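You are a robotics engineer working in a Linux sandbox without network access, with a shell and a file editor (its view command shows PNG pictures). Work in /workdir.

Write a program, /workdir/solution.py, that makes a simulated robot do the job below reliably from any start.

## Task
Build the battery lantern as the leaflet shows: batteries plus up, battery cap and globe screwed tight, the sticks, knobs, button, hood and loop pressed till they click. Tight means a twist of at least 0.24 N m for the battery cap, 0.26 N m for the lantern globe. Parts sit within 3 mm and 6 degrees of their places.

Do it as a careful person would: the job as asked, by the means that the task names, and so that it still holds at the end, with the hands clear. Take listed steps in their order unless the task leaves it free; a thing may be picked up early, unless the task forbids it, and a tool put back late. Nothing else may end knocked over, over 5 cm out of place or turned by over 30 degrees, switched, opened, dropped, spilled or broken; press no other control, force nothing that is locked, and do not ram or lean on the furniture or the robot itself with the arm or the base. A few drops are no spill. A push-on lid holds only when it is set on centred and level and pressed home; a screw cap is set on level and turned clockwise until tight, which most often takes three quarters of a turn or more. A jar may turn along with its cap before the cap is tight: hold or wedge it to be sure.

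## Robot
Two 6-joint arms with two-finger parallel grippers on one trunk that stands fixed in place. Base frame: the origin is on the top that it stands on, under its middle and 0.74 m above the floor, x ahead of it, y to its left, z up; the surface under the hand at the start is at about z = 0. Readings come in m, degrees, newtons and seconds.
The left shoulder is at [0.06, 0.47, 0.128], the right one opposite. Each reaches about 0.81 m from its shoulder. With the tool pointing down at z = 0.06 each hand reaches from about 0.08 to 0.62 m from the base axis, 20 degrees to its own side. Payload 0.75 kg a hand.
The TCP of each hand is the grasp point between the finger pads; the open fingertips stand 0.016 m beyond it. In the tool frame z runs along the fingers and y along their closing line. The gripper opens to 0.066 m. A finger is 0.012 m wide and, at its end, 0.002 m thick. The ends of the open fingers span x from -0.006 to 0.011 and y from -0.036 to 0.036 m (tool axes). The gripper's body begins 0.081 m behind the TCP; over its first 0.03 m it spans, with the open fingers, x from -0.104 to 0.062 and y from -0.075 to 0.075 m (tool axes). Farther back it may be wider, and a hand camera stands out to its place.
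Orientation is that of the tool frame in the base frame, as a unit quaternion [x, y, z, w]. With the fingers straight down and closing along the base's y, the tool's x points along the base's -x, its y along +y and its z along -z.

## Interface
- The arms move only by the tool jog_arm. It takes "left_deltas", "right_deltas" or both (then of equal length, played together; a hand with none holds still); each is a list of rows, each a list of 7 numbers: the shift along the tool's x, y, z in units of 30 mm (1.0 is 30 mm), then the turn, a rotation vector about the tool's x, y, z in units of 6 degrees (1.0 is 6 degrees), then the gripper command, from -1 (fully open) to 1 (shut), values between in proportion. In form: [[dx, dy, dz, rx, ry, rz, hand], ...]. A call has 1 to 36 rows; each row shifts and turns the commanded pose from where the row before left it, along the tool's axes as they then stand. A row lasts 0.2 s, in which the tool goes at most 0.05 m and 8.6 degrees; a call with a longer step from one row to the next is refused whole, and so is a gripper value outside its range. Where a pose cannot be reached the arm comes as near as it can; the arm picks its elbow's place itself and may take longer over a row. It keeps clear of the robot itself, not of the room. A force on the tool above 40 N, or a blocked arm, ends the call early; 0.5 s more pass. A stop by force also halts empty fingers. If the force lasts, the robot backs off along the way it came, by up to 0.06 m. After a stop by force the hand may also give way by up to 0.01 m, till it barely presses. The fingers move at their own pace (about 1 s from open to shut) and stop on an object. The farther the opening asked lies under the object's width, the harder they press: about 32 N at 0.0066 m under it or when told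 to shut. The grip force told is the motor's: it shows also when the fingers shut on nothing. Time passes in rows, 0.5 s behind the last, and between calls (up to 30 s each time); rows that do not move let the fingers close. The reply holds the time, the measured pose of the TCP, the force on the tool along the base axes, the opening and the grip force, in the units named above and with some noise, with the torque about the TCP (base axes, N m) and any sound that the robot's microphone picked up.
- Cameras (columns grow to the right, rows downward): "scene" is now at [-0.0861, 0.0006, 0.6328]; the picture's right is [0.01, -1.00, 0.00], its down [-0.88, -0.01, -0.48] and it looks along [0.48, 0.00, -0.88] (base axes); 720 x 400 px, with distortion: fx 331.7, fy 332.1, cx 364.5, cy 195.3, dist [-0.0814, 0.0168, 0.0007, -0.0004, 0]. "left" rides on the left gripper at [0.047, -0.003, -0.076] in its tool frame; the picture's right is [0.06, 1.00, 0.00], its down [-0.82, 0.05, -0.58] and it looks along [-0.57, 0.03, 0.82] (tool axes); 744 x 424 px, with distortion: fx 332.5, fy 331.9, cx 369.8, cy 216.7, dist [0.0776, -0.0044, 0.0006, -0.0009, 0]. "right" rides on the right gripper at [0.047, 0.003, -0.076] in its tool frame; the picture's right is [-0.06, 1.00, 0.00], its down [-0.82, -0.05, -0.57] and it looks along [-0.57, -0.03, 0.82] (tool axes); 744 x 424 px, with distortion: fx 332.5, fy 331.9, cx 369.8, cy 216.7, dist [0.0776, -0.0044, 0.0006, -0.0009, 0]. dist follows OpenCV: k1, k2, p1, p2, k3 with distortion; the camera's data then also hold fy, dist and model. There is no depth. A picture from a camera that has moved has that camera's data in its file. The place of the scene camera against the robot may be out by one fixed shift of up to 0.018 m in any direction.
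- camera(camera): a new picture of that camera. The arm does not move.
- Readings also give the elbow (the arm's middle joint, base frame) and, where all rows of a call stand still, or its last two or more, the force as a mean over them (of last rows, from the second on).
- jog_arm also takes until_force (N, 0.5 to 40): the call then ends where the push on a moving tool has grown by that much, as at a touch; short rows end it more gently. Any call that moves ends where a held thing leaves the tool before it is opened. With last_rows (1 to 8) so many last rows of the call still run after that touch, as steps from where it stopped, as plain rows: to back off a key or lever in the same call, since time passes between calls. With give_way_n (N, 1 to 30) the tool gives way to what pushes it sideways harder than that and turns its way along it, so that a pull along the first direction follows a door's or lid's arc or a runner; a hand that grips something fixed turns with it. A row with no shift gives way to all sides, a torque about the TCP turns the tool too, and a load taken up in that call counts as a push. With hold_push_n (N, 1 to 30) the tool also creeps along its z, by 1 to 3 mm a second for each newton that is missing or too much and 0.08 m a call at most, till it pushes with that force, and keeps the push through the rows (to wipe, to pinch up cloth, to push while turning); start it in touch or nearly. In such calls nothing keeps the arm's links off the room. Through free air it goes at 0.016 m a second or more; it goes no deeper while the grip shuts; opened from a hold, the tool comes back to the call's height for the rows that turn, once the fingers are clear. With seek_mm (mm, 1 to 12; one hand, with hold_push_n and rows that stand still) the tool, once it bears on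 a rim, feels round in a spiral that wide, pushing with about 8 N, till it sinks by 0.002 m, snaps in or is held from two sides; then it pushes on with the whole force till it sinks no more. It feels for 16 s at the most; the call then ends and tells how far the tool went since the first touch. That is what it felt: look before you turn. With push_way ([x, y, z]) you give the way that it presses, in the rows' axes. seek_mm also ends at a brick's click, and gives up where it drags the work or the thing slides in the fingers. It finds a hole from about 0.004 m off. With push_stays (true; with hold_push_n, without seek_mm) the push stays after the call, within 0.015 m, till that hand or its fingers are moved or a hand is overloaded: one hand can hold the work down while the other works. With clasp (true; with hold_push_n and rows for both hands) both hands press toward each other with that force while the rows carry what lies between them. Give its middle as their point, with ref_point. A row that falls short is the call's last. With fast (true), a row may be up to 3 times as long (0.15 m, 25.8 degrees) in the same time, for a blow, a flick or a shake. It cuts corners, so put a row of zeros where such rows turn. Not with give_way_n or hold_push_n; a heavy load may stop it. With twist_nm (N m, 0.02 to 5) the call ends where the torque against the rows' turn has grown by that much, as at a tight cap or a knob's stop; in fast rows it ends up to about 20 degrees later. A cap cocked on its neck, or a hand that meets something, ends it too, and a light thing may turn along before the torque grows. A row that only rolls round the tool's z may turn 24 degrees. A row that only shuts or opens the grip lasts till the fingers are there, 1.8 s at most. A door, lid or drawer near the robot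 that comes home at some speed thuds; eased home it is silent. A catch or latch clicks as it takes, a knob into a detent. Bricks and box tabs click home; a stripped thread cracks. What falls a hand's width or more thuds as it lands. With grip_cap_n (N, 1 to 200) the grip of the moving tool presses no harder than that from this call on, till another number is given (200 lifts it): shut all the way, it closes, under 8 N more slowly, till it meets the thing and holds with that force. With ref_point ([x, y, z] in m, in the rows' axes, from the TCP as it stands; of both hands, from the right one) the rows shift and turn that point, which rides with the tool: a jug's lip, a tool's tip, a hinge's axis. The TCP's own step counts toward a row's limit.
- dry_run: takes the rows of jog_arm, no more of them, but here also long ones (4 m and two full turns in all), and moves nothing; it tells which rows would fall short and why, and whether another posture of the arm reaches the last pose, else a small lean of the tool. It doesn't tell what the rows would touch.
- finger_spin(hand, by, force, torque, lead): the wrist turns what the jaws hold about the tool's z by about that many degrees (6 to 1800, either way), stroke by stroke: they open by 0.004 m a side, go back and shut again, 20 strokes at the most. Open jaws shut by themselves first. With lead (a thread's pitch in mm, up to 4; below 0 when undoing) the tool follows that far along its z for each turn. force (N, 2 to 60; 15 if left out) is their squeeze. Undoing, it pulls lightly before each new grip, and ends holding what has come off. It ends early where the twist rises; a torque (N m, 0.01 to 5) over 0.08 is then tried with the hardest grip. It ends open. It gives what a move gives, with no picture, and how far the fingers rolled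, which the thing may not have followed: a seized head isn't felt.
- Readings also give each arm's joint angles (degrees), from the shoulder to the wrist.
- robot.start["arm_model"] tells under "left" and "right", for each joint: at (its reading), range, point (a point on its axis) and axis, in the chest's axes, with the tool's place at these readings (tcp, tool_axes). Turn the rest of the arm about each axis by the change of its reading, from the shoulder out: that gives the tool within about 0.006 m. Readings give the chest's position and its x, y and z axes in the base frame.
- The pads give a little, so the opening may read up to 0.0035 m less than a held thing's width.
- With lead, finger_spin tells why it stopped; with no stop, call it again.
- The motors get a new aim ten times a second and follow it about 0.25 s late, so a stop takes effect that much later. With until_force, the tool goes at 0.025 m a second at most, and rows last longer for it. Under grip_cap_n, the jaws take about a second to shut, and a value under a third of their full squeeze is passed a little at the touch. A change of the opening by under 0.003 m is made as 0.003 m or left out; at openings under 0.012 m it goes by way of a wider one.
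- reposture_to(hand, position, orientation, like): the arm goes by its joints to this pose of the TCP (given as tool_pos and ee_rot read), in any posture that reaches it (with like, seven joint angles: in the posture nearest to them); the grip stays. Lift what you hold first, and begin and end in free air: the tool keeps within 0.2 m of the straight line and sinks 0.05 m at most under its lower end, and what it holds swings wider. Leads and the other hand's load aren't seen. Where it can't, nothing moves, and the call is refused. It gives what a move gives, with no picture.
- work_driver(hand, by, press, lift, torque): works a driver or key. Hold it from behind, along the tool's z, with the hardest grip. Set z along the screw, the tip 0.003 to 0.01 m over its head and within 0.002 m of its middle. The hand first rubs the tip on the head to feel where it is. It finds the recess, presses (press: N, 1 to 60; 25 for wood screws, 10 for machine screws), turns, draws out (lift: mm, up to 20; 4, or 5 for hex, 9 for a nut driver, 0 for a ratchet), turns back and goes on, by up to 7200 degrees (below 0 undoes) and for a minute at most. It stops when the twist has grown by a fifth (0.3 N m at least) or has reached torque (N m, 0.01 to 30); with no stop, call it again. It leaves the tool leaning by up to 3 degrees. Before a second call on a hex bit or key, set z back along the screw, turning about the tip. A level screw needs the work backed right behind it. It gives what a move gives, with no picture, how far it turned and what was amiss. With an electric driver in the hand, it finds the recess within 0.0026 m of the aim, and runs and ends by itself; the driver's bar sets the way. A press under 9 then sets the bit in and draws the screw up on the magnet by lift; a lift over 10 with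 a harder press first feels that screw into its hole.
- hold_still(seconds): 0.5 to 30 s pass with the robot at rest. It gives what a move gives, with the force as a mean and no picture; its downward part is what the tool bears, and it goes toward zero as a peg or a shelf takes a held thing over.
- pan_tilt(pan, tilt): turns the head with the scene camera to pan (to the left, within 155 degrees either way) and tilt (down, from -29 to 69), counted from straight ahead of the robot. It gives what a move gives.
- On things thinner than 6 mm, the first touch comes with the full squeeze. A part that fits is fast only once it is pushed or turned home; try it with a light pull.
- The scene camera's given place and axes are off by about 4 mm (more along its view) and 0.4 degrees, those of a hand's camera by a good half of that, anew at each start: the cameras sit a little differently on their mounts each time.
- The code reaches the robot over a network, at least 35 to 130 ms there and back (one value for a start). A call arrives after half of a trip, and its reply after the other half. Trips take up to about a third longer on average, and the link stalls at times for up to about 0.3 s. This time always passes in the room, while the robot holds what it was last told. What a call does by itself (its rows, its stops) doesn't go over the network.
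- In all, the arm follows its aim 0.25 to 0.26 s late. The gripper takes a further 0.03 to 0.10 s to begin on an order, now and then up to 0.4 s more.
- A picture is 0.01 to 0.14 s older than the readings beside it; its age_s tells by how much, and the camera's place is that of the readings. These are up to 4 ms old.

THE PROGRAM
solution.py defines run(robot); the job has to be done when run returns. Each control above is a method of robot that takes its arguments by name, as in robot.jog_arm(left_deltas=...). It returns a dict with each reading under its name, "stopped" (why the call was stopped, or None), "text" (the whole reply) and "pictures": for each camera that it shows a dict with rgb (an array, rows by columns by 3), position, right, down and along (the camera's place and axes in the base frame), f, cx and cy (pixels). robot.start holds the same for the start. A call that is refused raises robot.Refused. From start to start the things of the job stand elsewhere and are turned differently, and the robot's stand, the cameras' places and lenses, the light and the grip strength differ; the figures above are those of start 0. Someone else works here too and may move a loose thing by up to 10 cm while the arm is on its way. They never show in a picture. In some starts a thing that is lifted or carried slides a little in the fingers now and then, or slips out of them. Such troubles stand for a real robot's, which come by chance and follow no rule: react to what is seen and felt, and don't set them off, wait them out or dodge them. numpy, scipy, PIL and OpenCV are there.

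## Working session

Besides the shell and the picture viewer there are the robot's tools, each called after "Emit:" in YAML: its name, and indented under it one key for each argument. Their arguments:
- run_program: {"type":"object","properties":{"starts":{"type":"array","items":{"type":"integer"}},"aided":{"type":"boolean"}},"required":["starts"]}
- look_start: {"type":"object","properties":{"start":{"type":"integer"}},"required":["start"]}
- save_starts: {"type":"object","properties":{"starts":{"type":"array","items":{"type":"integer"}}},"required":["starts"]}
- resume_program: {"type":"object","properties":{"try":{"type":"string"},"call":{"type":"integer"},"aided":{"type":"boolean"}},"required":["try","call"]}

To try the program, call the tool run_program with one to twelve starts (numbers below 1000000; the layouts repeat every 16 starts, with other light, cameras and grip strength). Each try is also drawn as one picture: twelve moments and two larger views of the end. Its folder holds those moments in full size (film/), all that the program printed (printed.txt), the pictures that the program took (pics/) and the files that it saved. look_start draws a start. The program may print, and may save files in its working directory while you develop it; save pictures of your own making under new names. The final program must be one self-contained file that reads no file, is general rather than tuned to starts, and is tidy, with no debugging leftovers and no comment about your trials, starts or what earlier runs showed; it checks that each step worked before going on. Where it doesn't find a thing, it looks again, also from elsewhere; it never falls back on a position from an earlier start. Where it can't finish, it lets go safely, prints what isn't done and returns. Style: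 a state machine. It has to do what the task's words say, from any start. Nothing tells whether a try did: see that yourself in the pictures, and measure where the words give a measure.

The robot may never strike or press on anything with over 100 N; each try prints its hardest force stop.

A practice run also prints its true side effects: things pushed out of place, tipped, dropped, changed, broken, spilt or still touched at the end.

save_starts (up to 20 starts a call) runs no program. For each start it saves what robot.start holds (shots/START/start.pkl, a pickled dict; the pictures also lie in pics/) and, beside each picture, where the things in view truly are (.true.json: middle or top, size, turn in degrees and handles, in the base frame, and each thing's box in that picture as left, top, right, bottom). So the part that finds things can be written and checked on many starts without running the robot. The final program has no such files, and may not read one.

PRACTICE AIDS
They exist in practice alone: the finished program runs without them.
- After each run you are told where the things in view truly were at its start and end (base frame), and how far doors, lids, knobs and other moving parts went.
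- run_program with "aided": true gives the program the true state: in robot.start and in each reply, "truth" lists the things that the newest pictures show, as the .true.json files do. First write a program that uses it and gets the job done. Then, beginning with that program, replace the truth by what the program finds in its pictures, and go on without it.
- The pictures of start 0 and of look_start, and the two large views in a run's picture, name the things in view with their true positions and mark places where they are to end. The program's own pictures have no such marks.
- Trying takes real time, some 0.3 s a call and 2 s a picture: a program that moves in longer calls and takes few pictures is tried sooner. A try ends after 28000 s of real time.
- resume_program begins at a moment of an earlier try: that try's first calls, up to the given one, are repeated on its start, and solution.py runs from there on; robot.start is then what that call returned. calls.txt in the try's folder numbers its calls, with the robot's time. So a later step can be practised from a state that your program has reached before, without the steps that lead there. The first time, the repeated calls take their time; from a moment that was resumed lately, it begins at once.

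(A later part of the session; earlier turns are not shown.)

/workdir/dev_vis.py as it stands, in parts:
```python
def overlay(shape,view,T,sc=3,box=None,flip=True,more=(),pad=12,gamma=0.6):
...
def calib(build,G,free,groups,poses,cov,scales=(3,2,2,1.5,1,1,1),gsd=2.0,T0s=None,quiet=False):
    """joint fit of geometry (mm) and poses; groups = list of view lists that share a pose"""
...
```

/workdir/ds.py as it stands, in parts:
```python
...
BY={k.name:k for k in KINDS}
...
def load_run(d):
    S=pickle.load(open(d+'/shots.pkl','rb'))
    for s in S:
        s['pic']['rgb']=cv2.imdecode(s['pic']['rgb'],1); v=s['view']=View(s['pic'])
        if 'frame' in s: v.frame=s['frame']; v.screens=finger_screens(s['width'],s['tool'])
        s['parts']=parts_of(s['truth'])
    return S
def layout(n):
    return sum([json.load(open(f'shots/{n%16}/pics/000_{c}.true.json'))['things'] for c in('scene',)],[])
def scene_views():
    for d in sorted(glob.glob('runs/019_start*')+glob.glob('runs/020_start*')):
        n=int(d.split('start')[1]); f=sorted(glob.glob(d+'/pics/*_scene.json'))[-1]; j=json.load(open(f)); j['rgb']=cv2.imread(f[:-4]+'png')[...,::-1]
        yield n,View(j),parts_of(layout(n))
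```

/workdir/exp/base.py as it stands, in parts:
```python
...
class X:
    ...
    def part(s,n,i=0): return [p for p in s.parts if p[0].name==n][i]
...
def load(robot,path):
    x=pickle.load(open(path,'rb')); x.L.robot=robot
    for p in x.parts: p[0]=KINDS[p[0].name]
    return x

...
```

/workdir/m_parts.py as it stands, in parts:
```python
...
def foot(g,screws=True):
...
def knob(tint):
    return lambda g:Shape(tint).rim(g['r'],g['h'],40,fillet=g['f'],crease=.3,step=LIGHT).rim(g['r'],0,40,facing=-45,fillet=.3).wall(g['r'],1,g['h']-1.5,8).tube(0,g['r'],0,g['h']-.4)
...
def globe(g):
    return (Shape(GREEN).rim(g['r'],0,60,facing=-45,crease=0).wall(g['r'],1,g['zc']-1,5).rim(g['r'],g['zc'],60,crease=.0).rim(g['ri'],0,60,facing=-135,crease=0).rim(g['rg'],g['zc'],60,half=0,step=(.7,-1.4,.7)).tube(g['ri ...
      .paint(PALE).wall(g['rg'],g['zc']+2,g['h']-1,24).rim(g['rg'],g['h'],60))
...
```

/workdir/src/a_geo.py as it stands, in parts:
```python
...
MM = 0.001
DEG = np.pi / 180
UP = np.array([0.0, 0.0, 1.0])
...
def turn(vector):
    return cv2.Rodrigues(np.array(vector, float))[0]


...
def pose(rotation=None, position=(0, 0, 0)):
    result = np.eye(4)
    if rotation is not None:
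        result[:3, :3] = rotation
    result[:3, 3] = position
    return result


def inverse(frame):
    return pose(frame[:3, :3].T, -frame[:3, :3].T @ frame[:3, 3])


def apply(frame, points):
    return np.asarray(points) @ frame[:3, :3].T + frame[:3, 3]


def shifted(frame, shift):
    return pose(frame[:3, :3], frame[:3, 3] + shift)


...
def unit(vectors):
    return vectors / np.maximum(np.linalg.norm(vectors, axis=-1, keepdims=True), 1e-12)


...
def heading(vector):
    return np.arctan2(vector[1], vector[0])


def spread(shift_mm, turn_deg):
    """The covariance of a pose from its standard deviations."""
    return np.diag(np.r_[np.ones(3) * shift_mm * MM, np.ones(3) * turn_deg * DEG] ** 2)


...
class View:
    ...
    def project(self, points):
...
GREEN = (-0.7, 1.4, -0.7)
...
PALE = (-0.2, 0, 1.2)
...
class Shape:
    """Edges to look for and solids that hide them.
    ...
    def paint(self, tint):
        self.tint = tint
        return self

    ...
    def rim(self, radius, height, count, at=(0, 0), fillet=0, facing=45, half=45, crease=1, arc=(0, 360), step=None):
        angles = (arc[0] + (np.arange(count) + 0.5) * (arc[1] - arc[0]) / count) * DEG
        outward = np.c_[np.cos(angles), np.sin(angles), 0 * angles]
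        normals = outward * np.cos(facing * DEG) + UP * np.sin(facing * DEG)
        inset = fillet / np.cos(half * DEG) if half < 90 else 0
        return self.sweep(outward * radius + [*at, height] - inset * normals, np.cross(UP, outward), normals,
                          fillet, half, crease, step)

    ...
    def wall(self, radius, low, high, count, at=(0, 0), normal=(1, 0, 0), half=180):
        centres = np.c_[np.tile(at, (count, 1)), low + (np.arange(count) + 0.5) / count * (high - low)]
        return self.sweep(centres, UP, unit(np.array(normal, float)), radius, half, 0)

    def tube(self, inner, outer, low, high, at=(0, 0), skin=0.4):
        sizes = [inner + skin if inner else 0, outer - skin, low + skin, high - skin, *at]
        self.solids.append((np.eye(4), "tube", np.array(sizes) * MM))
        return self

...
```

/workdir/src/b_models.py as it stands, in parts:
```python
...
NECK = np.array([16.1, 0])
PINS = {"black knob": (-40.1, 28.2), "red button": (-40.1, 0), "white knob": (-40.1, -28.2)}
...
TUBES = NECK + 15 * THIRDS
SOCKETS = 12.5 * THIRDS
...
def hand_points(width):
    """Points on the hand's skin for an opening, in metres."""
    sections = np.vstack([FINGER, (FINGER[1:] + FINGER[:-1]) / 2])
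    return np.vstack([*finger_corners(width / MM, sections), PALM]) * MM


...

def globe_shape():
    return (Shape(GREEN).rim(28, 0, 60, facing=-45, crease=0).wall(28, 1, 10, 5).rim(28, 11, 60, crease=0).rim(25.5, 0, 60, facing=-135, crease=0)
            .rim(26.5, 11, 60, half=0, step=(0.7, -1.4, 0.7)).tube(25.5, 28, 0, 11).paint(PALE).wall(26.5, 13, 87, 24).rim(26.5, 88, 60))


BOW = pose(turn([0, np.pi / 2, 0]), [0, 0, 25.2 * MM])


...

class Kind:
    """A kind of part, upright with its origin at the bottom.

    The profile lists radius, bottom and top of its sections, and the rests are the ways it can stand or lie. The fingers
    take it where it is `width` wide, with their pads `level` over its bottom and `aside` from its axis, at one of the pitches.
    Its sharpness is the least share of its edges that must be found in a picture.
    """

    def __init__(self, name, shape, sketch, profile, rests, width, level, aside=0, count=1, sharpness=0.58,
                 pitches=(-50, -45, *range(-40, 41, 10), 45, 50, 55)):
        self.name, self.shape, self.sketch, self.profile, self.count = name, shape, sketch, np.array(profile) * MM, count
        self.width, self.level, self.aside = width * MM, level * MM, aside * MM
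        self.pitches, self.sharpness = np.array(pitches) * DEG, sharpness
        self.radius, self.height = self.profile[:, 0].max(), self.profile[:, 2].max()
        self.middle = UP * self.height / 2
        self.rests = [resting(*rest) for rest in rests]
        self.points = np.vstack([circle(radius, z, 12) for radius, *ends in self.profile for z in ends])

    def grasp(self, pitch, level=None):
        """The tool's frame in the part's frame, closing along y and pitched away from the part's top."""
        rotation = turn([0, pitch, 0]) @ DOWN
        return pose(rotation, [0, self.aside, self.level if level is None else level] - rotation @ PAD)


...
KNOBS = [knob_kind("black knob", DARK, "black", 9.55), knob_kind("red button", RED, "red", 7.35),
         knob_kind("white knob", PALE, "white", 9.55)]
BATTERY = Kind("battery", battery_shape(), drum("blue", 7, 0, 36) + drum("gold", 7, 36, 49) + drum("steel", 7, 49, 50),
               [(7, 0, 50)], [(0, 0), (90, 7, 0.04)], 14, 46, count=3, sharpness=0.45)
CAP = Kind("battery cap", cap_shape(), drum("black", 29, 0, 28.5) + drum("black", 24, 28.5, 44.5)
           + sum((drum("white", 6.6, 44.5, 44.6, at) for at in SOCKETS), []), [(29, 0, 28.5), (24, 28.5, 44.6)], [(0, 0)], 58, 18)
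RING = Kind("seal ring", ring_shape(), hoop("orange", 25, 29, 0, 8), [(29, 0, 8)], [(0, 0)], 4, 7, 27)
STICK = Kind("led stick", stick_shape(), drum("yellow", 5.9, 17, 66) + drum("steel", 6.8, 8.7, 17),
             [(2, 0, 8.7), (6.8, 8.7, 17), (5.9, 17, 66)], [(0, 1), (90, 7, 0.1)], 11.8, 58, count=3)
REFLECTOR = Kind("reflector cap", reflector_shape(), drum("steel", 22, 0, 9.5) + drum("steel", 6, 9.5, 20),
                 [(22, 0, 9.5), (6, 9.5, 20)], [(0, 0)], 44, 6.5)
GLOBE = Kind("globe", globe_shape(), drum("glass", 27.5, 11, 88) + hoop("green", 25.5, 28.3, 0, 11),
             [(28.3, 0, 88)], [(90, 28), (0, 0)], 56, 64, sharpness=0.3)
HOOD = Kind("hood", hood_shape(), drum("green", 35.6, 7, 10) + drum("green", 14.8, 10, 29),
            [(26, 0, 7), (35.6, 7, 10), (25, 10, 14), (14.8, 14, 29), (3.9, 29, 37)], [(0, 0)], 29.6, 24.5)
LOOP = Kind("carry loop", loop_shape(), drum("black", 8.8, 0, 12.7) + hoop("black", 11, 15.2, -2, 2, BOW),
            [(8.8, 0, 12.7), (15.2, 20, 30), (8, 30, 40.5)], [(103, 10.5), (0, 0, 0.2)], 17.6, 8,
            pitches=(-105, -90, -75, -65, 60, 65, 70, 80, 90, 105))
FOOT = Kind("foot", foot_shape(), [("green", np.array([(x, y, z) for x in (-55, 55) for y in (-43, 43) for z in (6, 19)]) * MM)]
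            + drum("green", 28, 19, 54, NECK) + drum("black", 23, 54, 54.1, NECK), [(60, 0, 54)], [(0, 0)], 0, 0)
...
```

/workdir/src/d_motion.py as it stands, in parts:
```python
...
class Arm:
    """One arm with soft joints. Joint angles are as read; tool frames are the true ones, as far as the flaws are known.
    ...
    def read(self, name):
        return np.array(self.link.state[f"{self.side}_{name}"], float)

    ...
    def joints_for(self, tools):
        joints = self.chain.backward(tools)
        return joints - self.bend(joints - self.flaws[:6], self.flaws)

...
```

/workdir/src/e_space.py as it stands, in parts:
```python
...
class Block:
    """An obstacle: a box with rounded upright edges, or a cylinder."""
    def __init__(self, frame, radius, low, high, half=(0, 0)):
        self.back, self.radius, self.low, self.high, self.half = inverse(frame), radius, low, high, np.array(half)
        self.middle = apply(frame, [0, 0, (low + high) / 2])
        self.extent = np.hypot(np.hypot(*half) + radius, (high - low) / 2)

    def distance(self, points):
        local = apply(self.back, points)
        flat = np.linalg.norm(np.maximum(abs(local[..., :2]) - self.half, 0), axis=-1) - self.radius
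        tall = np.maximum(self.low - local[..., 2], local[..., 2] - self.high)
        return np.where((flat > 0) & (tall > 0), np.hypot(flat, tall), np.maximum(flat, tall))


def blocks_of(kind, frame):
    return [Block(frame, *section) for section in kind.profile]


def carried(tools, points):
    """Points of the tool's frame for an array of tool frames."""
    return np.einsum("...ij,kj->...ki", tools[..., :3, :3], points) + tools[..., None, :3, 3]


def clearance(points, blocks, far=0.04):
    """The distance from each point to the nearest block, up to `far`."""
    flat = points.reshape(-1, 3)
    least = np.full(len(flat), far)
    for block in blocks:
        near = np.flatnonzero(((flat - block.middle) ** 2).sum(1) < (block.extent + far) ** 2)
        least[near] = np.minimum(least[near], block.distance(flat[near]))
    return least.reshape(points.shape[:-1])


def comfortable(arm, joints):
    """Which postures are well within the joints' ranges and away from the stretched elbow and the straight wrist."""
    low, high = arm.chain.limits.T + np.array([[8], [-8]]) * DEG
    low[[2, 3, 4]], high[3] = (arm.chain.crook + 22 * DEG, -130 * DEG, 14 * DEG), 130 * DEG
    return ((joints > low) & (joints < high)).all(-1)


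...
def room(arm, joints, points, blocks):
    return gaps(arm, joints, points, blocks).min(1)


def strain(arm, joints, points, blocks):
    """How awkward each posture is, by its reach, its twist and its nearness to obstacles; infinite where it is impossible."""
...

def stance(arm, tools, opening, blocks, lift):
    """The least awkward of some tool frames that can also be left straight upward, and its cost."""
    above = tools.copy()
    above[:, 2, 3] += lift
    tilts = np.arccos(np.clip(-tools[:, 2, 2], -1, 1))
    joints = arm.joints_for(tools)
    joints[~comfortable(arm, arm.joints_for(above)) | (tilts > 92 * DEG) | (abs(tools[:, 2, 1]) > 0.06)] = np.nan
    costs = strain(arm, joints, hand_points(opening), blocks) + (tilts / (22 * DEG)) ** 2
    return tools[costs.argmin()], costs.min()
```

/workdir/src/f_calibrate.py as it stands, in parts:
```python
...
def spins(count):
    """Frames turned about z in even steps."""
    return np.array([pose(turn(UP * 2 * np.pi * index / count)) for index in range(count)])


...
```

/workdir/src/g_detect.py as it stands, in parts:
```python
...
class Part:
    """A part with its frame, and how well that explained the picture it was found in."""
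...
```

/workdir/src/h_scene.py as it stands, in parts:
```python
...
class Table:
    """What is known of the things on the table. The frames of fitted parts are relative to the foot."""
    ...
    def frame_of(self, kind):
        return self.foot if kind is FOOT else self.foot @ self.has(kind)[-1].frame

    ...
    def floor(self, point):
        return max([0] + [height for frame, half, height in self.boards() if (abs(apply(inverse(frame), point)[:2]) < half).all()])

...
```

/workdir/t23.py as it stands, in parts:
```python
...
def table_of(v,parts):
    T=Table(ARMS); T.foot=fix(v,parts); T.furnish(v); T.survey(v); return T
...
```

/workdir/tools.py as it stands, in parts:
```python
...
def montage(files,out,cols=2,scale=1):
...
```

View /workdir/tmp/a.png

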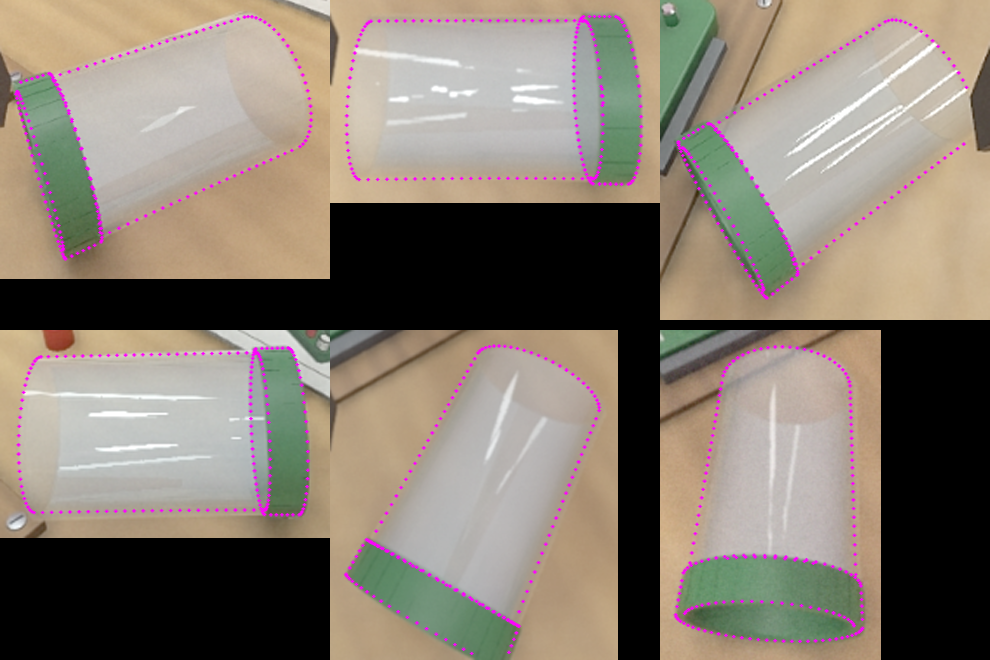

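```bash
cd /workdir && cat > t29.py <<'E'
from t23 import *
V,F=pickle.load(open('tmp/globe.pkl','rb'))
def build(G):
    rc,hc,ri,rg,h=[G[k] for k in('rc','hc','ri','rg','h')]
    return (Shape(GREEN).rim(rc, 0, 60, facing=-45, crease=0).wall(rc, 1, hc-1, 5).rim(rc, hc, 60, crease=1,step=(0.7, -1.4, 0.7)).rim(ri, 0, 60, facing=-135, crease=0)
            .tube(ri, rc, 0, hc).paint(PALE).wall(rg, 13, 87, 24).rim(rg, h, 60))
G,P=calib(build,dict(rc=28.2,hc=11,ri=25.5,rg=26.5,h=88),['hc','ri','rg','h'],V,F,spread([3,3,1.5],[1,1,10]))
print([np.round([p[2,3]*1e3,np.arcsin(p[2,2])/DEG],1).tolist() for p in P])
montage([overlay(build(G),v,f,sc=330) for v,f in list(zip(V,P))[3:9]],'tmp/a.png',3)
E
python t29.py
```

```text
hc=11.74(0.07), ri=26.48(0.24), rg=27.27(0.07), h=87.23(0.19) q [0.78 0.5  0.68 0.63 0.75 0.64 0.58 0.75 0.64]
[[29.1, -0.3], [27.6, -0.7], [28.2, -0.8], [30.7, -0.7], [30.6, -1.7], [29.8, -0.3], [26.9, -0.9], [28.3, -0.4], [28.8, -0.9]]
```

View /workdir/tmp/a.png

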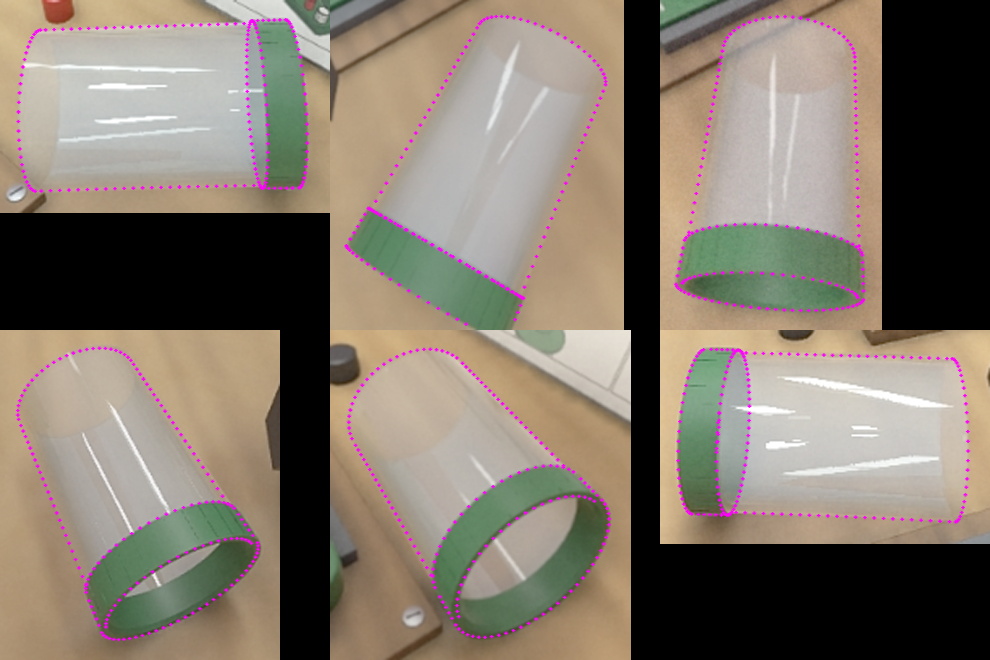

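```bash
cd /workdir && sed -i "s/rc,hc,ri,rg,h=\[G\[k\] for k in('rc','hc','ri','rg','h')\]/rc,hc,ri,rg,h,rn=[G[k] for k in('rc','hc','ri','rg','h','rn')]/; s/.wall(rg, 13, 87, 24).rim(rg, h, 60))/.wall(rg, 13, 87, 20).wall(rn,13,87,20).rim(rg, h, 60))/; s/dict(rc=28.2,hc=11,ri=25.5,rg=26.5,h=88),\['hc','ri','rg','h'\]/dict(rc=28.2,hc=11.7,ri=25.5,rg=27.5,h=88,rn=25.3),['hc','ri','rg','h','rn']/" t29.py && python t29.py
```

```text
hc=11.79(0.07), ri=26.67(0.24), rg=27.58(0.06), h=87.08(0.18), rn=25.00(0.07) q [0.7  0.63 0.61 0.71 0.73 0.7  0.52 0.75 0.62]
[[28.9, -0.2], [28.0, -0.3], [28.0, -0.8], [30.8, -0.9], [30.4, -1.6], [29.7, -0.3], [27.0, -1.0], [28.5, -0.4], [28.8, -0.4]]
```

```bash
cd /workdir && python - <<'E'
s=open('src/b_models.py').read()
i=s.index('def globe_shape'); j=s.index('BOW =')
s=s[:i]+'''def globe_shape():
    return (Shape(GREEN).rim(28.2, 0, 60, facing=-45, crease=0).wall(28.2, 1, 11, 5).rim(28.2, 11.8, 60, step=(0.7, -1.4, 0.7))
            .rim(26.6, 0, 60, facing=-135, crease=0).tube(26.6, 28.2, 0, 11.8)
            .paint(PALE).wall(27.6, 13, 87, 20).wall(25, 13, 87, 20).rim(27.6, 87.5, 60))


'''+s[j:]
s=s.replace("[(28.3, 0, 88)], [(90, 28), (0, 0)], 56, 64, sharpness=0.3)","[(28.2, 0, 88)], [(90.4, 28.2), (0, 0)], 55.2, 64, sharpness=0.35)")
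open('src/b_models.py','w').write(s)

s=open('src/e_space.py').read()
i=s.index('def blocks_of'); j=s.index('def carried')
s=s[:i]+s[j:]
i=s.index('def clearance'); j=s.index('def comfortable')
s=s[:i]+'''def clearance(points, blocks, far=0.04):
    """The distance from each point of some clouds to the nearest block, up to `far`."""
    middles = points.mean(1)
    extents = np.linalg.norm(points - middles[:, None], axis=2).max(1)
    least = np.full(points.shape[:2], far)
    for block in blocks:
        near = np.flatnonzero(block.distance(middles) < extents + far)
        if len(near):
            least[near] = np.minimum(least[near], block.distance(points[near]))
    return least


'''+s[j:]
s=s.replace('''        self.middle = apply(frame, [0, 0, (low + high) / 2])
        self.extent = np.hypot(np.hypot(*half) + radius, (high - low) / 2)
''','')
s=s.replace('''        flat = np.linalg.norm(np.maximum(abs(local[..., :2]) - self.half, 0), axis=-1) - self.radius
''','''        beyond = np.maximum(abs(local[..., :2]) - self.half, 0)
        flat = np.hypot(beyond[..., 0], beyond[..., 1]) - self.radius
''')
s=s.replace('''    return np.einsum("...ij,kj->...ki", tools[..., :3, :3], points) + tools[..., None, :3, 3]''','''    return points @ np.swapaxes(tools[..., :3, :3], -1, -2) + tools[..., None, :3, 3]''')
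i=s.index('def stance')
s=s[:i]+'''def efforts(arm, tools, opening, blocks, lift, slant=0.06):
    """How awkward each of an array of tool frames is, if it is also to be left straight upward and the fingers close level."""
    above = tools.copy()
    above[..., 2, 3] += lift
    tilts = np.arccos(np.clip(-tools[..., 2, 2], -1, 1))
    able = (tilts < 92 * DEG) & (abs(tools[..., 2, 1]) < slant)
    able[able] = comfortable(arm, arm.joints_for(above[able]))
    costs = np.full(tilts.shape, np.inf)
    costs[able] = strain(arm, arm.joints_for(tools[able]), hand_points(opening), blocks) + (tilts[able] / (25 * DEG)) ** 2
    return costs
'''
open('src/e_space.py','w').write(s)
E
cat > src/i_plan.py <<'E'

# ---------------------------------------------------------------- planning

class Step:
    """A step of the leaflet. The seats are on a base, as they end up; `entry` is how much higher the part first meets
    the lantern, `proud` how much higher it rests before it is fastened, and `clear` where it can pass sideways."""

    def __init__(self, kind, base, places, height, entry, fastening, proud=0, clear=None):
        self.kind, self.base, self.fastening = kind, base, fastening
        self.seats = [pose(None, np.array([*place, height]) * MM) for place in places]
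        self.entry, self.proud, self.clear = entry * MM, proud * MM, (entry if clear is None else clear) * MM
        self.turns = spins(2 if kind is LOOP else 36)


AXIS = [(0, 0)]
STEPS = [*(Step(knob, FOOT, [PINS[knob.name]], 20, 8.5, "click", 1.2) for knob in KNOBS),
         Step(BATTERY, FOOT, TUBES, 20, 34, "drop"),
         Step(CAP, FOOT, [NECK], 46, 10, "screw", 6, clear=25),
         Step(RING, CAP, AXIS, 28.5, 16, "hook"),
         Step(STICK, CAP, SOCKETS, 36.5, 8, "click", 1.2),
         Step(REFLECTOR, CAP, AXIS, 95, 8, "drop"),
         Step(GLOBE, CAP, AXIS, 37, 8, "screw", 6, clear=79),
         Step(HOOD, GLOBE, AXIS, 82.5, 5.5, "click", 1.2),
         Step(LOOP, HOOD, AXIS, 29, 8, "click", 1.2)]
HANDOVER_COST = 3


def openings(kind):
    """The hand's opening to take a part, and to let go of it on the lantern."""
    return min(kind.width + 0.014, 0.066), kind.width + 0.007


def grasps_of(kind):
    return np.array([kind.grasp(pitch) for pitch in kind.pitches])


def sight_costs(kind):
    """What each pitch costs at the lantern, where the camera must see the seat and not look straight along a slender part."""
    pitches = kind.pitches / DEG
    return (np.maximum(-10 - pitches, 0) / 12) ** 2 + 3 * (kind.level > 4 * kind.radius) * (abs(pitches - 27) < 9)


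def table_grasps(kind, frames, count=36):
    """For each frame and pitch, the tool frames that take a part resting there, with the fingers closing level."""
    sideways = np.cross(UP, frames[:, :3, 2])
    if np.linalg.norm(sideways[0]) < 0.7:
        return frames[:, None, None] @ spins(count) @ grasps_of(kind)[:, None]
    rolls = [pose(turn(UP * (heading(way @ frame[:3, :3]) - np.pi / 2))) for frame, way in zip(frames, sideways)]
    return (frames @ rolls)[:, None, None] @ spins(2) @ grasps_of(kind)[:, None]


def seat_costs(arm, step, seat, blocks):
    tools = seat @ step.turns @ grasps_of(step.kind)[:, None]
    return efforts(arm, tools, openings(step.kind)[1], blocks, step.clear + 0.012).min(1) + sight_costs(step.kind)


def next_seat(table, step):
    """The free seat that would be hardest to fill last."""
    base = table.frame_of(step.base)
    taken = [(table.foot @ part.frame)[:3, 3] for part in table.has(step.kind)]
    free = [base @ seat for seat in step.seats if all(np.linalg.norm((base @ seat)[:3, 3] - place) > 0.01 for place in taken)]

    def hardness(seat):
        blocks = table.blocks() + [Block(other, *section) for other in free if other is not seat for section in step.kind.profile]
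        return min(seat_costs(arm, step, seat, blocks).min() for arm in table.arms)

    return max(free, key=hardness) if len(free) > 1 else free[0]


def free_spots(table, part, near, count=10):
    """Places on the bare table with room for a part, spread out and as near as can be to some points."""
    spots = np.array([(x, y, 0) for x in np.arange(0, 0.5, 0.02) for y in np.arange(-0.5, 0.5, 0.02)])
    size = max(part.kind.radius, part.kind.height / 2 if part.kind.rests[0][0][2, 2] < 0.5 or part.kind is STICK else 0)
    spare = clearance(spots[:, None] + 0.004 * UP, table.blocks(part), 0.1)[:, 0] - size
    costs = np.max([np.linalg.norm((spots - point)[:, :2], axis=1) for point in near], 0) + 2 * np.maximum(0.04 - spare, 0)
    costs[spare < 0.012] = np.inf
    chosen = []
    while len(chosen) < count and np.isfinite(costs.min()):
        chosen.append(spots[costs.argmin()])
        costs[np.linalg.norm(spots - chosen[-1], axis=1) < 0.045] = np.inf
    return chosen


def table_rests(kind, spots):
    """The frames in which a part can be left at some spots: standing, unless it is too unsteady for that."""
    if kind not in (STICK, LOOP):
        return np.array([pose(None, spot) for spot in spots])
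    rest = next(rest for rest, _ in kind.rests if rest[2, 2] < 0.5)
    lying = spins(12) @ shifted(rest, -apply(rest, kind.middle) * [1, 1, 0])
    return np.concatenate([pose(None, spot) @ lying for spot in spots])


class Move:
    """A way to take a part: the arm, its tool's frame in the part's frame, and where the part is put down for a new grip, if at all."""

    def __init__(self, arm, grasp, stop, cost):
        self.arm, self.grasp, self.stop, self.cost = arm, grasp, stop, cost


def moves(table, step, part, seat, count=16):
    """The ways to bring a part to its seat, or to a better place on the table, the best first."""
    kind, blocks = part.kind, table.blocks(part)
    frame = shifted(part.frame, UP * max(0, table.floor(part.middle) - apply(part.frame, kind.points)[:, 2].min()) * (kind is not LOOP))
    tools = table_grasps(kind, frame[None])[0]
    taking = np.array([efforts(arm, tools, openings(kind)[0], blocks, 0.05) for arm in table.arms])
    onward = np.array([seat_costs(arm, step, seat, blocks) for arm in table.arms])
    stops = np.full(onward.shape, None)
    handover = HANDOVER_COST * (1 + part.moves) ** 2
    if not (taking.min(2) + onward).min() < taking.min() + onward.min() + handover:
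        shoulders = [arm.chain.shoulder for arm in table.arms]
        rests = table_rests(kind, free_spots(table, part, shoulders + [seat[:3, 3]]))
        there = np.array([efforts(arm, table_grasps(kind, rests, 12), openings(kind)[0], blocks, 0.05).min(2) for arm in table.arms])
        via = there + (there + onward[:, None]).min((0, 2))[:, None] + handover
        for index in zip(*np.nonzero(via.min(1) < onward)):
            stops[index], onward[index] = rests[via.argmin(1)[index]], via.min(1)[index]
    costs = taking + onward[..., None]
    order = zip(*np.unravel_index(np.argsort(costs, axis=None)[:count], costs.shape))
    return [Move(table.arms[side], inverse(frame) @ tools[pitch, spin], stops[side, pitch], costs[side, pitch, spin])
            for side, pitch, spin in order if np.isfinite(costs[side, pitch, spin])]
E
cat > t30.py <<'E'
from t23 import *
class L0: state=st
ARMS=[Arm(L0,'left'),Arm(L0,'right')]
for a in ARMS: a.flaws[:]=0
def pitch_of(m): return round(np.arctan2(-m.grasp[0,2]*1 if 0 else m.grasp[2,0],-m.grasp[2,2])/DEG)
if __name__=='__main__':
 import t23
 TT=[]
 for n,v,parts in scene_views():
    T=table_of(v,parts); T.arms=ARMS; T.loose=[Part(k,F) for k,F in parts]; out=[]; t0=time.time()
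    for p in T.loose:
        if p.kind is LOOP:
            w=unit(np.cross(UP,p.frame[:3,2])); p.frame=pose(np.c_[np.cross(w,p.frame[:3,2]),w,p.frame[:3,2]],p.frame[:3,3])
    TT.append(dict(foot=T.foot,rack=T.rack,leaflets=T.leaflets,clutter=T.clutter,loose=[(p.kind.name,p.frame) for p in T.loose]))
 pickle.dump(TT,open('tmp/tables.pkl','wb'))
E
python t30.py; cat > t31.py <<'E'
from t30 import *
TT=pickle.load(open('tmp/tables.pkl','rb'))
def mk(n):
    T=Table(ARMS); d=TT[n]; T.foot,T.rack,T.leaflets,T.clutter=d['foot'],d['rack'],d['leaflets'],d['clutter']; T.loose=[Part(BY[k],F.copy()) for k,F in d['loose']]; return T
if __name__=='__main__':
 for n in map(int,sys.argv[1:]) if sys.argv[1:] else range(16):
    T=mk(n); out=[]; t0=time.time()
    for step in STEPS:
        for _ in step.seats:
            seat=next_seat(T,step); P=[p for p in T.loose if p.kind is step.kind]
            if not P: out.append('?'); T.fitted.append(Part(step.kind,inverse(T.foot)@seat)); continue
            p=P[0]; o=step.kind.name[:3]+':'
            for k in range(4):
                M=moves(T,step,p,seat)
                if not M: o+='FAIL'; break
                m=M[0]; o+=f'{m.arm.side[0]}{pitch_of(m)}/{m.cost:.0f}'
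                if m.stop is None: break
                o+='>'; p.frame=m.stop; p.moves+=1
            out.append(o); T.loose.remove(p); T.fitted.append(Part(step.kind,inverse(T.foot)@seat@pose(turn(UP*n*(step.kind is CAP)))))
    print(n,np.round(T.foot[:2,3],2),round(time.time()-t0),*out)
E
python t31.py
```

```text
0 [ 0.31 -0.03] 22 bla:l0/1 red:l0/1 whi:l0/2 bat:l-10/0 bat:r0/0 bat:l-10/1 bat:r0/0 sea:FAIL led:l-10/1 led:l-10/0 led:l-10/4 ref:r0/3 glo:r55/7 hoo:r-10/0 car:l-105/22>r65/16
1 [ 0.22 -0.03] 25 bla:l10/3 red:r0/2 whi:l0/1 bat:l0/0 bat:l0/0 bat:l0/0 bat:r0/0 sea:FAIL led:l0/0 led:l0/0 led:l0/3 ref:r0/3 glo:r45/7 hoo:r0/0 car:r105/21>r65/16
2 [0.31 0.07] 25 bla:l0/1 red:l0/1 whi:l0/1 bat:l-10/1 bat:l10/3 bat:l0/0 bat:l-10/1 sea:FAIL led:l0/0 led:l0/0 led:l-10/1 ref:r-20/7 glo:r50/7 hoo:r0/3>l0/0 car:l70/17
3 [ 0.31 -0.03] 19 bla:l0/1 red:r0/1 whi:l20/5 bat:r0/0 bat:l0/0 bat:l-10/1 bat:l-10/0 sea:FAIL led:l-10/1 led:l-10/2 led:l10/5 ref:r0/3 glo:l50/7 hoo:r0/1 car:l-105/23>r60/16
4 [0.31 0.07] 21 bla:l0/1 red:l0/2 whi:l0/1 bat:l-10/1 bat:l0/0 bat:l0/0 bat:r10/2 sea:FAIL led:l0/0 led:l0/0 led:l-10/1 ref:l0/3 glo:l40/7 hoo:r0/3>l0/0 car:FAIL
5 [0.26 0.02] 23 bla:l0/1 red:l0/1 whi:l0/1 bat:l0/0 bat:l10/4 bat:FAIL bat:l0/0 sea:FAIL led:l0/0 led:l0/0 led:l0/2 ref:r0/4 glo:r55/10 hoo:l-10/0 car:l65/16
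6 [ 0.31 -0.13] 22 bla:l-10/3 red:r0/1 whi:r0/1 bat:r0/0 bat:r0/0 bat:r-20/2 bat:r0/0 sea:FAIL led:l40/6 led:l40/6 led:r-30/6 ref:r0/3 glo:r45/7 hoo:r0/0 car:l65/17
7 [ 0.31 -0.03] 19 bla:l0/1 red:r-10/3 whi:r0/1 bat:l-10/0 bat:l0/0 bat:l10/1 bat:r0/0 sea:FAIL led:l-10/1 led:l-10/1 led:l10/5 ref:r0/3 glo:FAIL hoo:r-10/0 car:r60/16
8 [0.26 0.02] 23 bla:l0/1 red:l0/1 whi:l0/2 bat:l0/0 bat:l0/0 bat:l0/0 bat:l0/0 sea:FAIL led:l0/0 led:l0/0 led:l-10/1 ref:r0/4 glo:FAIL hoo:r-10/0 car:l105/23>l60/16
9 [ 0.22 -0.18] 32 bla:r0/1 red:r0/1 whi:r20/5 bat:FAIL bat:r0/0 bat:l0/3>r0/0 bat:r0/0 sea:FAIL led:r40/6 led:r-10/1 led:r-10/1 ref:r0/3 glo:r-50/11>r0/0 hoo:r0/0 car:l-105/21>r60/16
10 [ 0.31 -0.03] 20 bla:l0/4 red:l0/1 whi:l0/2 bat:l-10/0 bat:l0/0 bat:l-10/1 bat:r0/0 sea:FAIL led:l10/2 led:l-10/0 led:l-10/3 ref:r0/3 glo:FAIL hoo:r-10/0 car:FAIL
11 [ 0.26 -0.13] 35 bla:l-10/2 red:l20/5 whi:l-20/6 bat:r0/0 bat:l0/3>r0/0 bat:l0/3>r0/0 bat:r0/0 sea:FAIL led:l40/6 led:r40/6 led:r-20/2 ref:r0/3 glo:r50/7 hoo:r0/0 car:l-105/21>r65/16
12 [ 0.22 -0.08] 26 bla:r0/1 red:l10/3 whi:r0/1 bat:r0/0 bat:r0/0 bat:l-10/1 bat:r0/0 sea:FAIL led:l-20/2 led:l-10/1 led:l10/5 ref:r0/3 glo:l40/10 hoo:r0/0 car:l105/21>r60/16
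13 [0.31 0.07] 25 bla:l0/1 red:l0/1 whi:l0/1 bat:l0/0 bat:l0/0 bat:l0/0 bat:l0/0 sea:FAIL led:l0/0 led:l0/0 led:l-10/1 ref:r20/7 glo:r45/8 hoo:r0/3>l0/0 car:l60/16
14 [ 0.31 -0.13] 28 bla:r-10/2 red:r0/2 whi:r0/1 bat:l0/3>r0/0 bat:r-20/3 bat:l0/3>r0/0 bat:r0/0 sea:FAIL led:l40/6 led:l40/6 led:r-30/6 ref:r0/3 glo:FAIL hoo:r0/0 car:l-105/21>r60/16
15 [ 0.31 -0.03] 19 bla:l0/1 red:l0/1 whi:l0/2 bat:l-10/1 bat:l0/0 bat:l10/1 bat:r0/0 sea:FAIL led:l-10/1 led:l-10/1 led:l10/5 ref:r0/3 glo:FAIL hoo:r-10/0 car:l60/16
```

```bash
cd /workdir && python - <<'E'
s=open('src/b_models.py').read()
s=s.replace('''sharpness=0.58,
                 pitches=(-50, -45, *range(-40, 41, 10), 45, 50, 55)):''','''sharpness=0.58, pitches=UPRIGHT):''')
s=s.replace('''class Kind:''','''UPRIGHT = (-55, -45, -30, -20, -10, 0, 10, 20, 30, 38, 45, 55)
SIDEWAYS = (-115, -100, -90, -75, -65, 60, 65, 70, 80, 90, 100, 115)


class Kind:''')
s=s.replace(''',
            pitches=(-105, -90, -75, -65, 60, 65, 70, 80, 90, 105))''',''', pitches=SIDEWAYS)''')
s=s.replace("count=3, sharpness=0.45)","count=3, sharpness=0.45, pitches=UPRIGHT + SIDEWAYS)").replace("sharpness=0.35)","sharpness=0.35, pitches=UPRIGHT + SIDEWAYS)").replace("11.8, 58, count=3)","11.8, 58, count=3, pitches=UPRIGHT + SIDEWAYS)")
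open('src/b_models.py','w').write(s)
s=open('src/i_plan.py').read()
s=s.replace('Step(RING, CAP, AXIS, 28.5, 16, "hook")','Step(RING, CAP, AXIS, 28.5, 16, "hook", 16)')
s=s.replace("tools = seat @ step.turns @","tools = shifted(seat, UP * step.proud) @ step.turns @").replace("step.clear + 0.012)","step.clear - step.proud + 0.012)")
i=s.index('def table_rests'); j=s.index('class Move')
s=s[:i]+'''def table_rests(part, spots):
    """Arrays of frames in which a part can be left at some spots: standing if it is steady, and lying if it lies now."""
    kind = part.kind
    if kind not in (STICK, LOOP):
        yield np.array([pose(None, spot) for spot in spots])
    for rest in [rest for rest, _ in kind.rests if abs(rest[2, 2]) < 0.5 and (part.lying or kind in (STICK, LOOP))]:
        lying = spins(12) @ shifted(rest, -apply(rest, kind.middle) * [1, 1, 0])
        yield np.concatenate([pose(None, spot) @ lying for spot in spots[:5]])


'''+s[j:]
s=s.replace('''        rests = table_rests(kind, free_spots(table, part, shoulders + [seat[:3, 3]]))
        there = np.array([efforts(arm, table_grasps(kind, rests, 12), openings(kind)[0], blocks, 0.05).min(2) for arm in table.arms])
        via = there + (there + onward[:, None]).min((0, 2))[:, None] + handover
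        for index in zip(*np.nonzero(via.min(1) < onward)):
            stops[index], onward[index] = rests[via.argmin(1)[index]], via.min(1)[index]
''','''        seating = onward.copy()
        for rests in table_rests(part, free_spots(table, part, shoulders + [seat[:3, 3]])):
            there = np.array([efforts(arm, table_grasps(kind, rests, 12), openings(kind)[0], blocks, 0.05).min(2) for arm in table.arms])
            via = there + (there + seating[:, None]).min((0, 2))[:, None] + handover + 2 * (rests[0, 2, 2] < 0.5)
            for index in zip(*np.nonzero(via.min(1) < onward)):
                stops[index], onward[index] = rests[via.argmin(1)[index]], via.min(1)[index]
''')
s=s.replace("size = max(part.kind.radius, part.kind.height / 2 if part.kind.rests[0][0][2, 2] < 0.5 or part.kind is STICK else 0)","size = max(part.kind.radius, part.kind.height / 2 * (part.lying or part.kind is STICK))")
open('src/i_plan.py','w').write(s)
s=open('src/e_space.py').read()
s=s.replace('''    able = (tilts < 92 * DEG) & (abs(tools[..., 2, 1]) < slant)
''','''    points = hand_points(opening)
    able = (tilts < 82 * DEG) & (abs(tools[..., 2, 1]) < slant)
    able[able] = (tools[able][:, 2, :3] @ points.T).min(1) + tools[able][:, 2, 3] > 0
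''').replace("hand_points(opening), blocks) + (tilts","points, blocks) + (tilts")
open('src/e_space.py','w').write(s)
E
python t31.py 4 5 7 8 9 10 14 15
```

```text
4 [0.31 0.07] 22 bla:l0/1 red:l0/1 whi:l0/1 bat:l-10/1 bat:l0/0 bat:l0/0 bat:r10/2 sea:l0/5 led:l0/0 led:l0/0 led:l-10/1 ref:l0/3 glo:l38/7 hoo:r0/3>l0/0 car:FAIL
5 [0.26 0.02] 25 bla:l0/1 red:l0/1 whi:l0/1 bat:l0/0 bat:l10/4 bat:l-100/25>r60/13 bat:l0/0 sea:r0/5 led:l0/0 led:l0/0 led:l0/2 ref:r0/4 glo:r60/8 hoo:l-10/0 car:l65/15
7 [ 0.31 -0.03] 21 bla:l0/1 red:r-10/3 whi:r0/1 bat:l-10/0 bat:l0/0 bat:l10/1 bat:r0/0 sea:r0/5 led:l-10/1 led:l-10/1 led:l10/4 ref:r0/3 glo:r80/11 hoo:r-10/0 car:r60/15
8 [0.26 0.02] 24 bla:l0/1 red:l0/1 whi:l0/2 bat:l0/0 bat:l0/0 bat:l0/0 bat:l0/0 sea:r0/5 led:l0/0 led:l0/0 led:l-10/1 ref:r0/4 glo:r65/8 hoo:r-10/0 car:l80/17
9 [ 0.22 -0.18] 33 bla:r0/1 red:r0/1 whi:r20/4 bat:l100/24>l60/12 bat:r0/0 bat:l0/3>r0/0 bat:r0/0 sea:r0/5 led:r38/5 led:r-10/1 led:r-10/1 ref:r0/3 glo:r-55/10>r0/0 hoo:r0/0 car:l80/18
10 [ 0.31 -0.03] 22 bla:l0/3 red:l0/1 whi:l0/2 bat:l-10/0 bat:l0/0 bat:l-10/1 bat:r0/0 sea:r0/5 led:l10/2 led:l-10/0 led:l-10/3 ref:r0/3 glo:r-90/12>l45/7 hoo:r-10/0 car:FAIL
14 [ 0.31 -0.13] 30 bla:r-10/2 red:r0/1 whi:r0/1 bat:l0/3>r0/0 bat:r-20/3 bat:l0/3>r0/0 bat:r0/0 sea:r0/5 led:l38/6 led:l38/5 led:r38/6 ref:r0/3 glo:r100/13>r55/7 hoo:r0/0 car:r80/17
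15 [ 0.31 -0.03] 20 bla:l0/1 red:l0/1 whi:l0/1 bat:l-10/1 bat:l0/0 bat:l10/1 bat:r0/0 sea:r0/5 led:l-10/1 led:l-10/1 led:l10/4 ref:r0/3 glo:r-100/12>l55/7 hoo:r-10/0 car:l60/15
```

```bash
cd /workdir && cat > t32.py <<'E'
from t31 import *
for n in(4,10):
    T=mk(n); p=[p for p in T.loose if p.kind is LOOP][0]; T.loose=[p]; print(n,T.foot[:2,3],p.frame[:3]*[1,1,1,1e3],[(f[:2,3],h) for f,h in T.leaflets],[t for t in layout(n) if 'loop' in t['name']])
    tools=table_grasps(LOOP,p.frame[None])[0]; B=T.blocks(p)
    for a in ARMS:
        J=a.joints_for(tools); ok=comfortable(a,J)
        print(a.side,[(round(LOOP.pitches[i]/DEG),j,round(float(np.arccos(-tools[i,j,2,2])/DEG)),np.round(room(a,J[i,j][None],hand_points(.0316),B)*1e3,1).tolist()) for i,j in zip(*np.nonzero(ok))][:14])
ims=[]
for d in ('runs/022_start26',):
    for s in load_run(d):
        if s['tag']=='find carry loop': ims.append(s['view'].image[::-1,::-1,::-1].astype(np.uint8))
for n,v,parts in scene_views():
    if n==20: u,w=v.project(np.array([.5,.296,0])).astype(int); ims.append(cv2.resize(v.image[w-50:w+50,u-60:u+60,::-1].astype(np.uint8),None,fx=4,fy=4,interpolation=cv2.INTER_CUBIC))
montage(ims,'tmp/a.png',2,.8)
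E
python t32.py
```

```text
4 [0.315 0.07 ] [[ -0.159  -0.707   0.689 489.048]
 [ -0.159   0.707   0.689 282.048]
 [ -0.974   0.     -0.225  10.555]] [(array([0.516, 0.023]), np.float64(0.209611544554548)), (array([0.466, 0.698]), np.float64(0.022000014781951904))] [{'name': 'carry loop', 'centre': [0.503, 0.296, 0.006], 'size': [0.031, 0.018, 0.041], 'yaw': 135.0, 'tilt': 103, 'foot_top_z': [-0.009, 0.022], 'box': [240, 169, 252, 177]}]
left [(-115, np.int64(0), 12, [0.0]), (-100, np.int64(0), 3, [0.0]), (-90, np.int64(0), 13, [0.0]), (-75, np.int64(0), 28, [0.0]), (-65, np.int64(0), 38, [0.0]), (60, np.int64(1), 43, [0.0]), (65, np.int64(1), 38, [0.0]), (70, np.int64(1), 33, [0.0]), (80, np.int64(1), 23, [0.0]), (90, np.int64(1), 13, [0.0]), (100, np.int64(1), 3, [0.0]), (115, np.int64(1), 12, [0.0])]
right []
10 [ 0.315 -0.03 ] [[ -0.098   0.358   0.928 322.199]
 [  0.037   0.934  -0.356  54.217]
 [ -0.995  -0.     -0.105  10.117]] [(array([0.598, 0.717]), np.float64(0.05699998140335083)), (array([0.521, 0.061]), np.float64(0.20787015619042462)), (array([0.474, 0.651]), np.float64(0.07500001788139343))] [{'name': 'carry loop', 'centre': [0.341, 0.047, 0.008], 'size': [0.031, 0.018, 0.041], 'yaw': 69.0, 'tilt': 96, 'foot_top_z': [-0.009, 0.024], 'box': [287, 169, 301, 186]}]
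left [(-115, np.int64(0), 19, [0.9]), (-100, np.int64(0), 4, [0.0]), (-90, np.int64(0), 6, [0.0]), (-75, np.int64(0), 21, [0.0]), (65, np.int64(1), 31, [0.0]), (70, np.int64(1), 26, [0.0]), (80, np.int64(1), 16, [0.0]), (90, np.int64(1), 6, [0.0]), (100, np.int64(1), 4, [0.0]), (115, np.int64(1), 19, [0.8])]
right [(-115, np.int64(0), 19, [0.9]), (-100, np.int64(0), 4, [0.0]), (100, np.int64(1), 4, [0.0]), (115, np.int64(1), 19, [0.8])]
```

View /workdir/tmp/a.png

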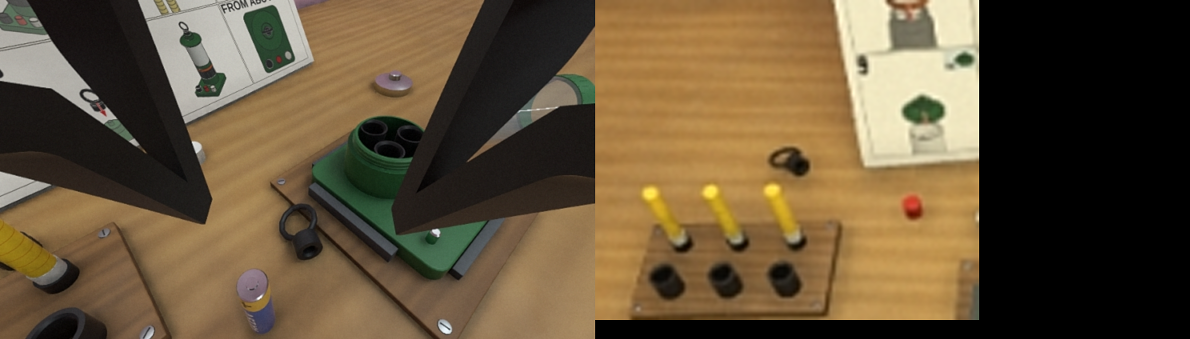

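```bash
cd /workdir && cat > t32.py <<'E'
from t31 import *
for n in(4,10):
    T=mk(n); p=[p for p in T.loose if p.kind is LOOP][0]; T.loose=[p]
    tools=table_grasps(LOOP,p.frame[None])[0]; B=T.blocks(p); print([heading(f[:3,0])/DEG for f,h in T.leaflets])
    for i,j in((5,1),(9,1)):
        pts=apply(tools[i,j],hand_points(.0316))
        print(n,i,[(k,np.round(inverse(b.back)[:3,3],3).tolist(),b.half.tolist(),np.round(pts[b.distance(pts).argmin()],3).tolist()) for k,b in enumerate(B) if b.distance(pts).min()<.002])
E
python t32.py
```

```text
[np.float64(4.377741667147317), np.float64(0.0)]
4 5 [(7, [0.536, 0.025, -0.0], [0.03, 0.229611544554548], [0.571, 0.257, 0.088])]
4 9 [(7, [0.536, 0.025, -0.0], [0.03, 0.229611544554548], [0.513, 0.253, 0.054])]
[np.float64(0.0), np.float64(5.244344532294164), np.float64(0.0)]
10 5 [(5, [0.315, -0.03, 0.0], [0.075, 0.065], [0.325, 0.034, 0.003])]
10 9 [(5, [0.315, -0.03, 0.0], [0.075, 0.065], [0.328, 0.035, 0.005])]
```

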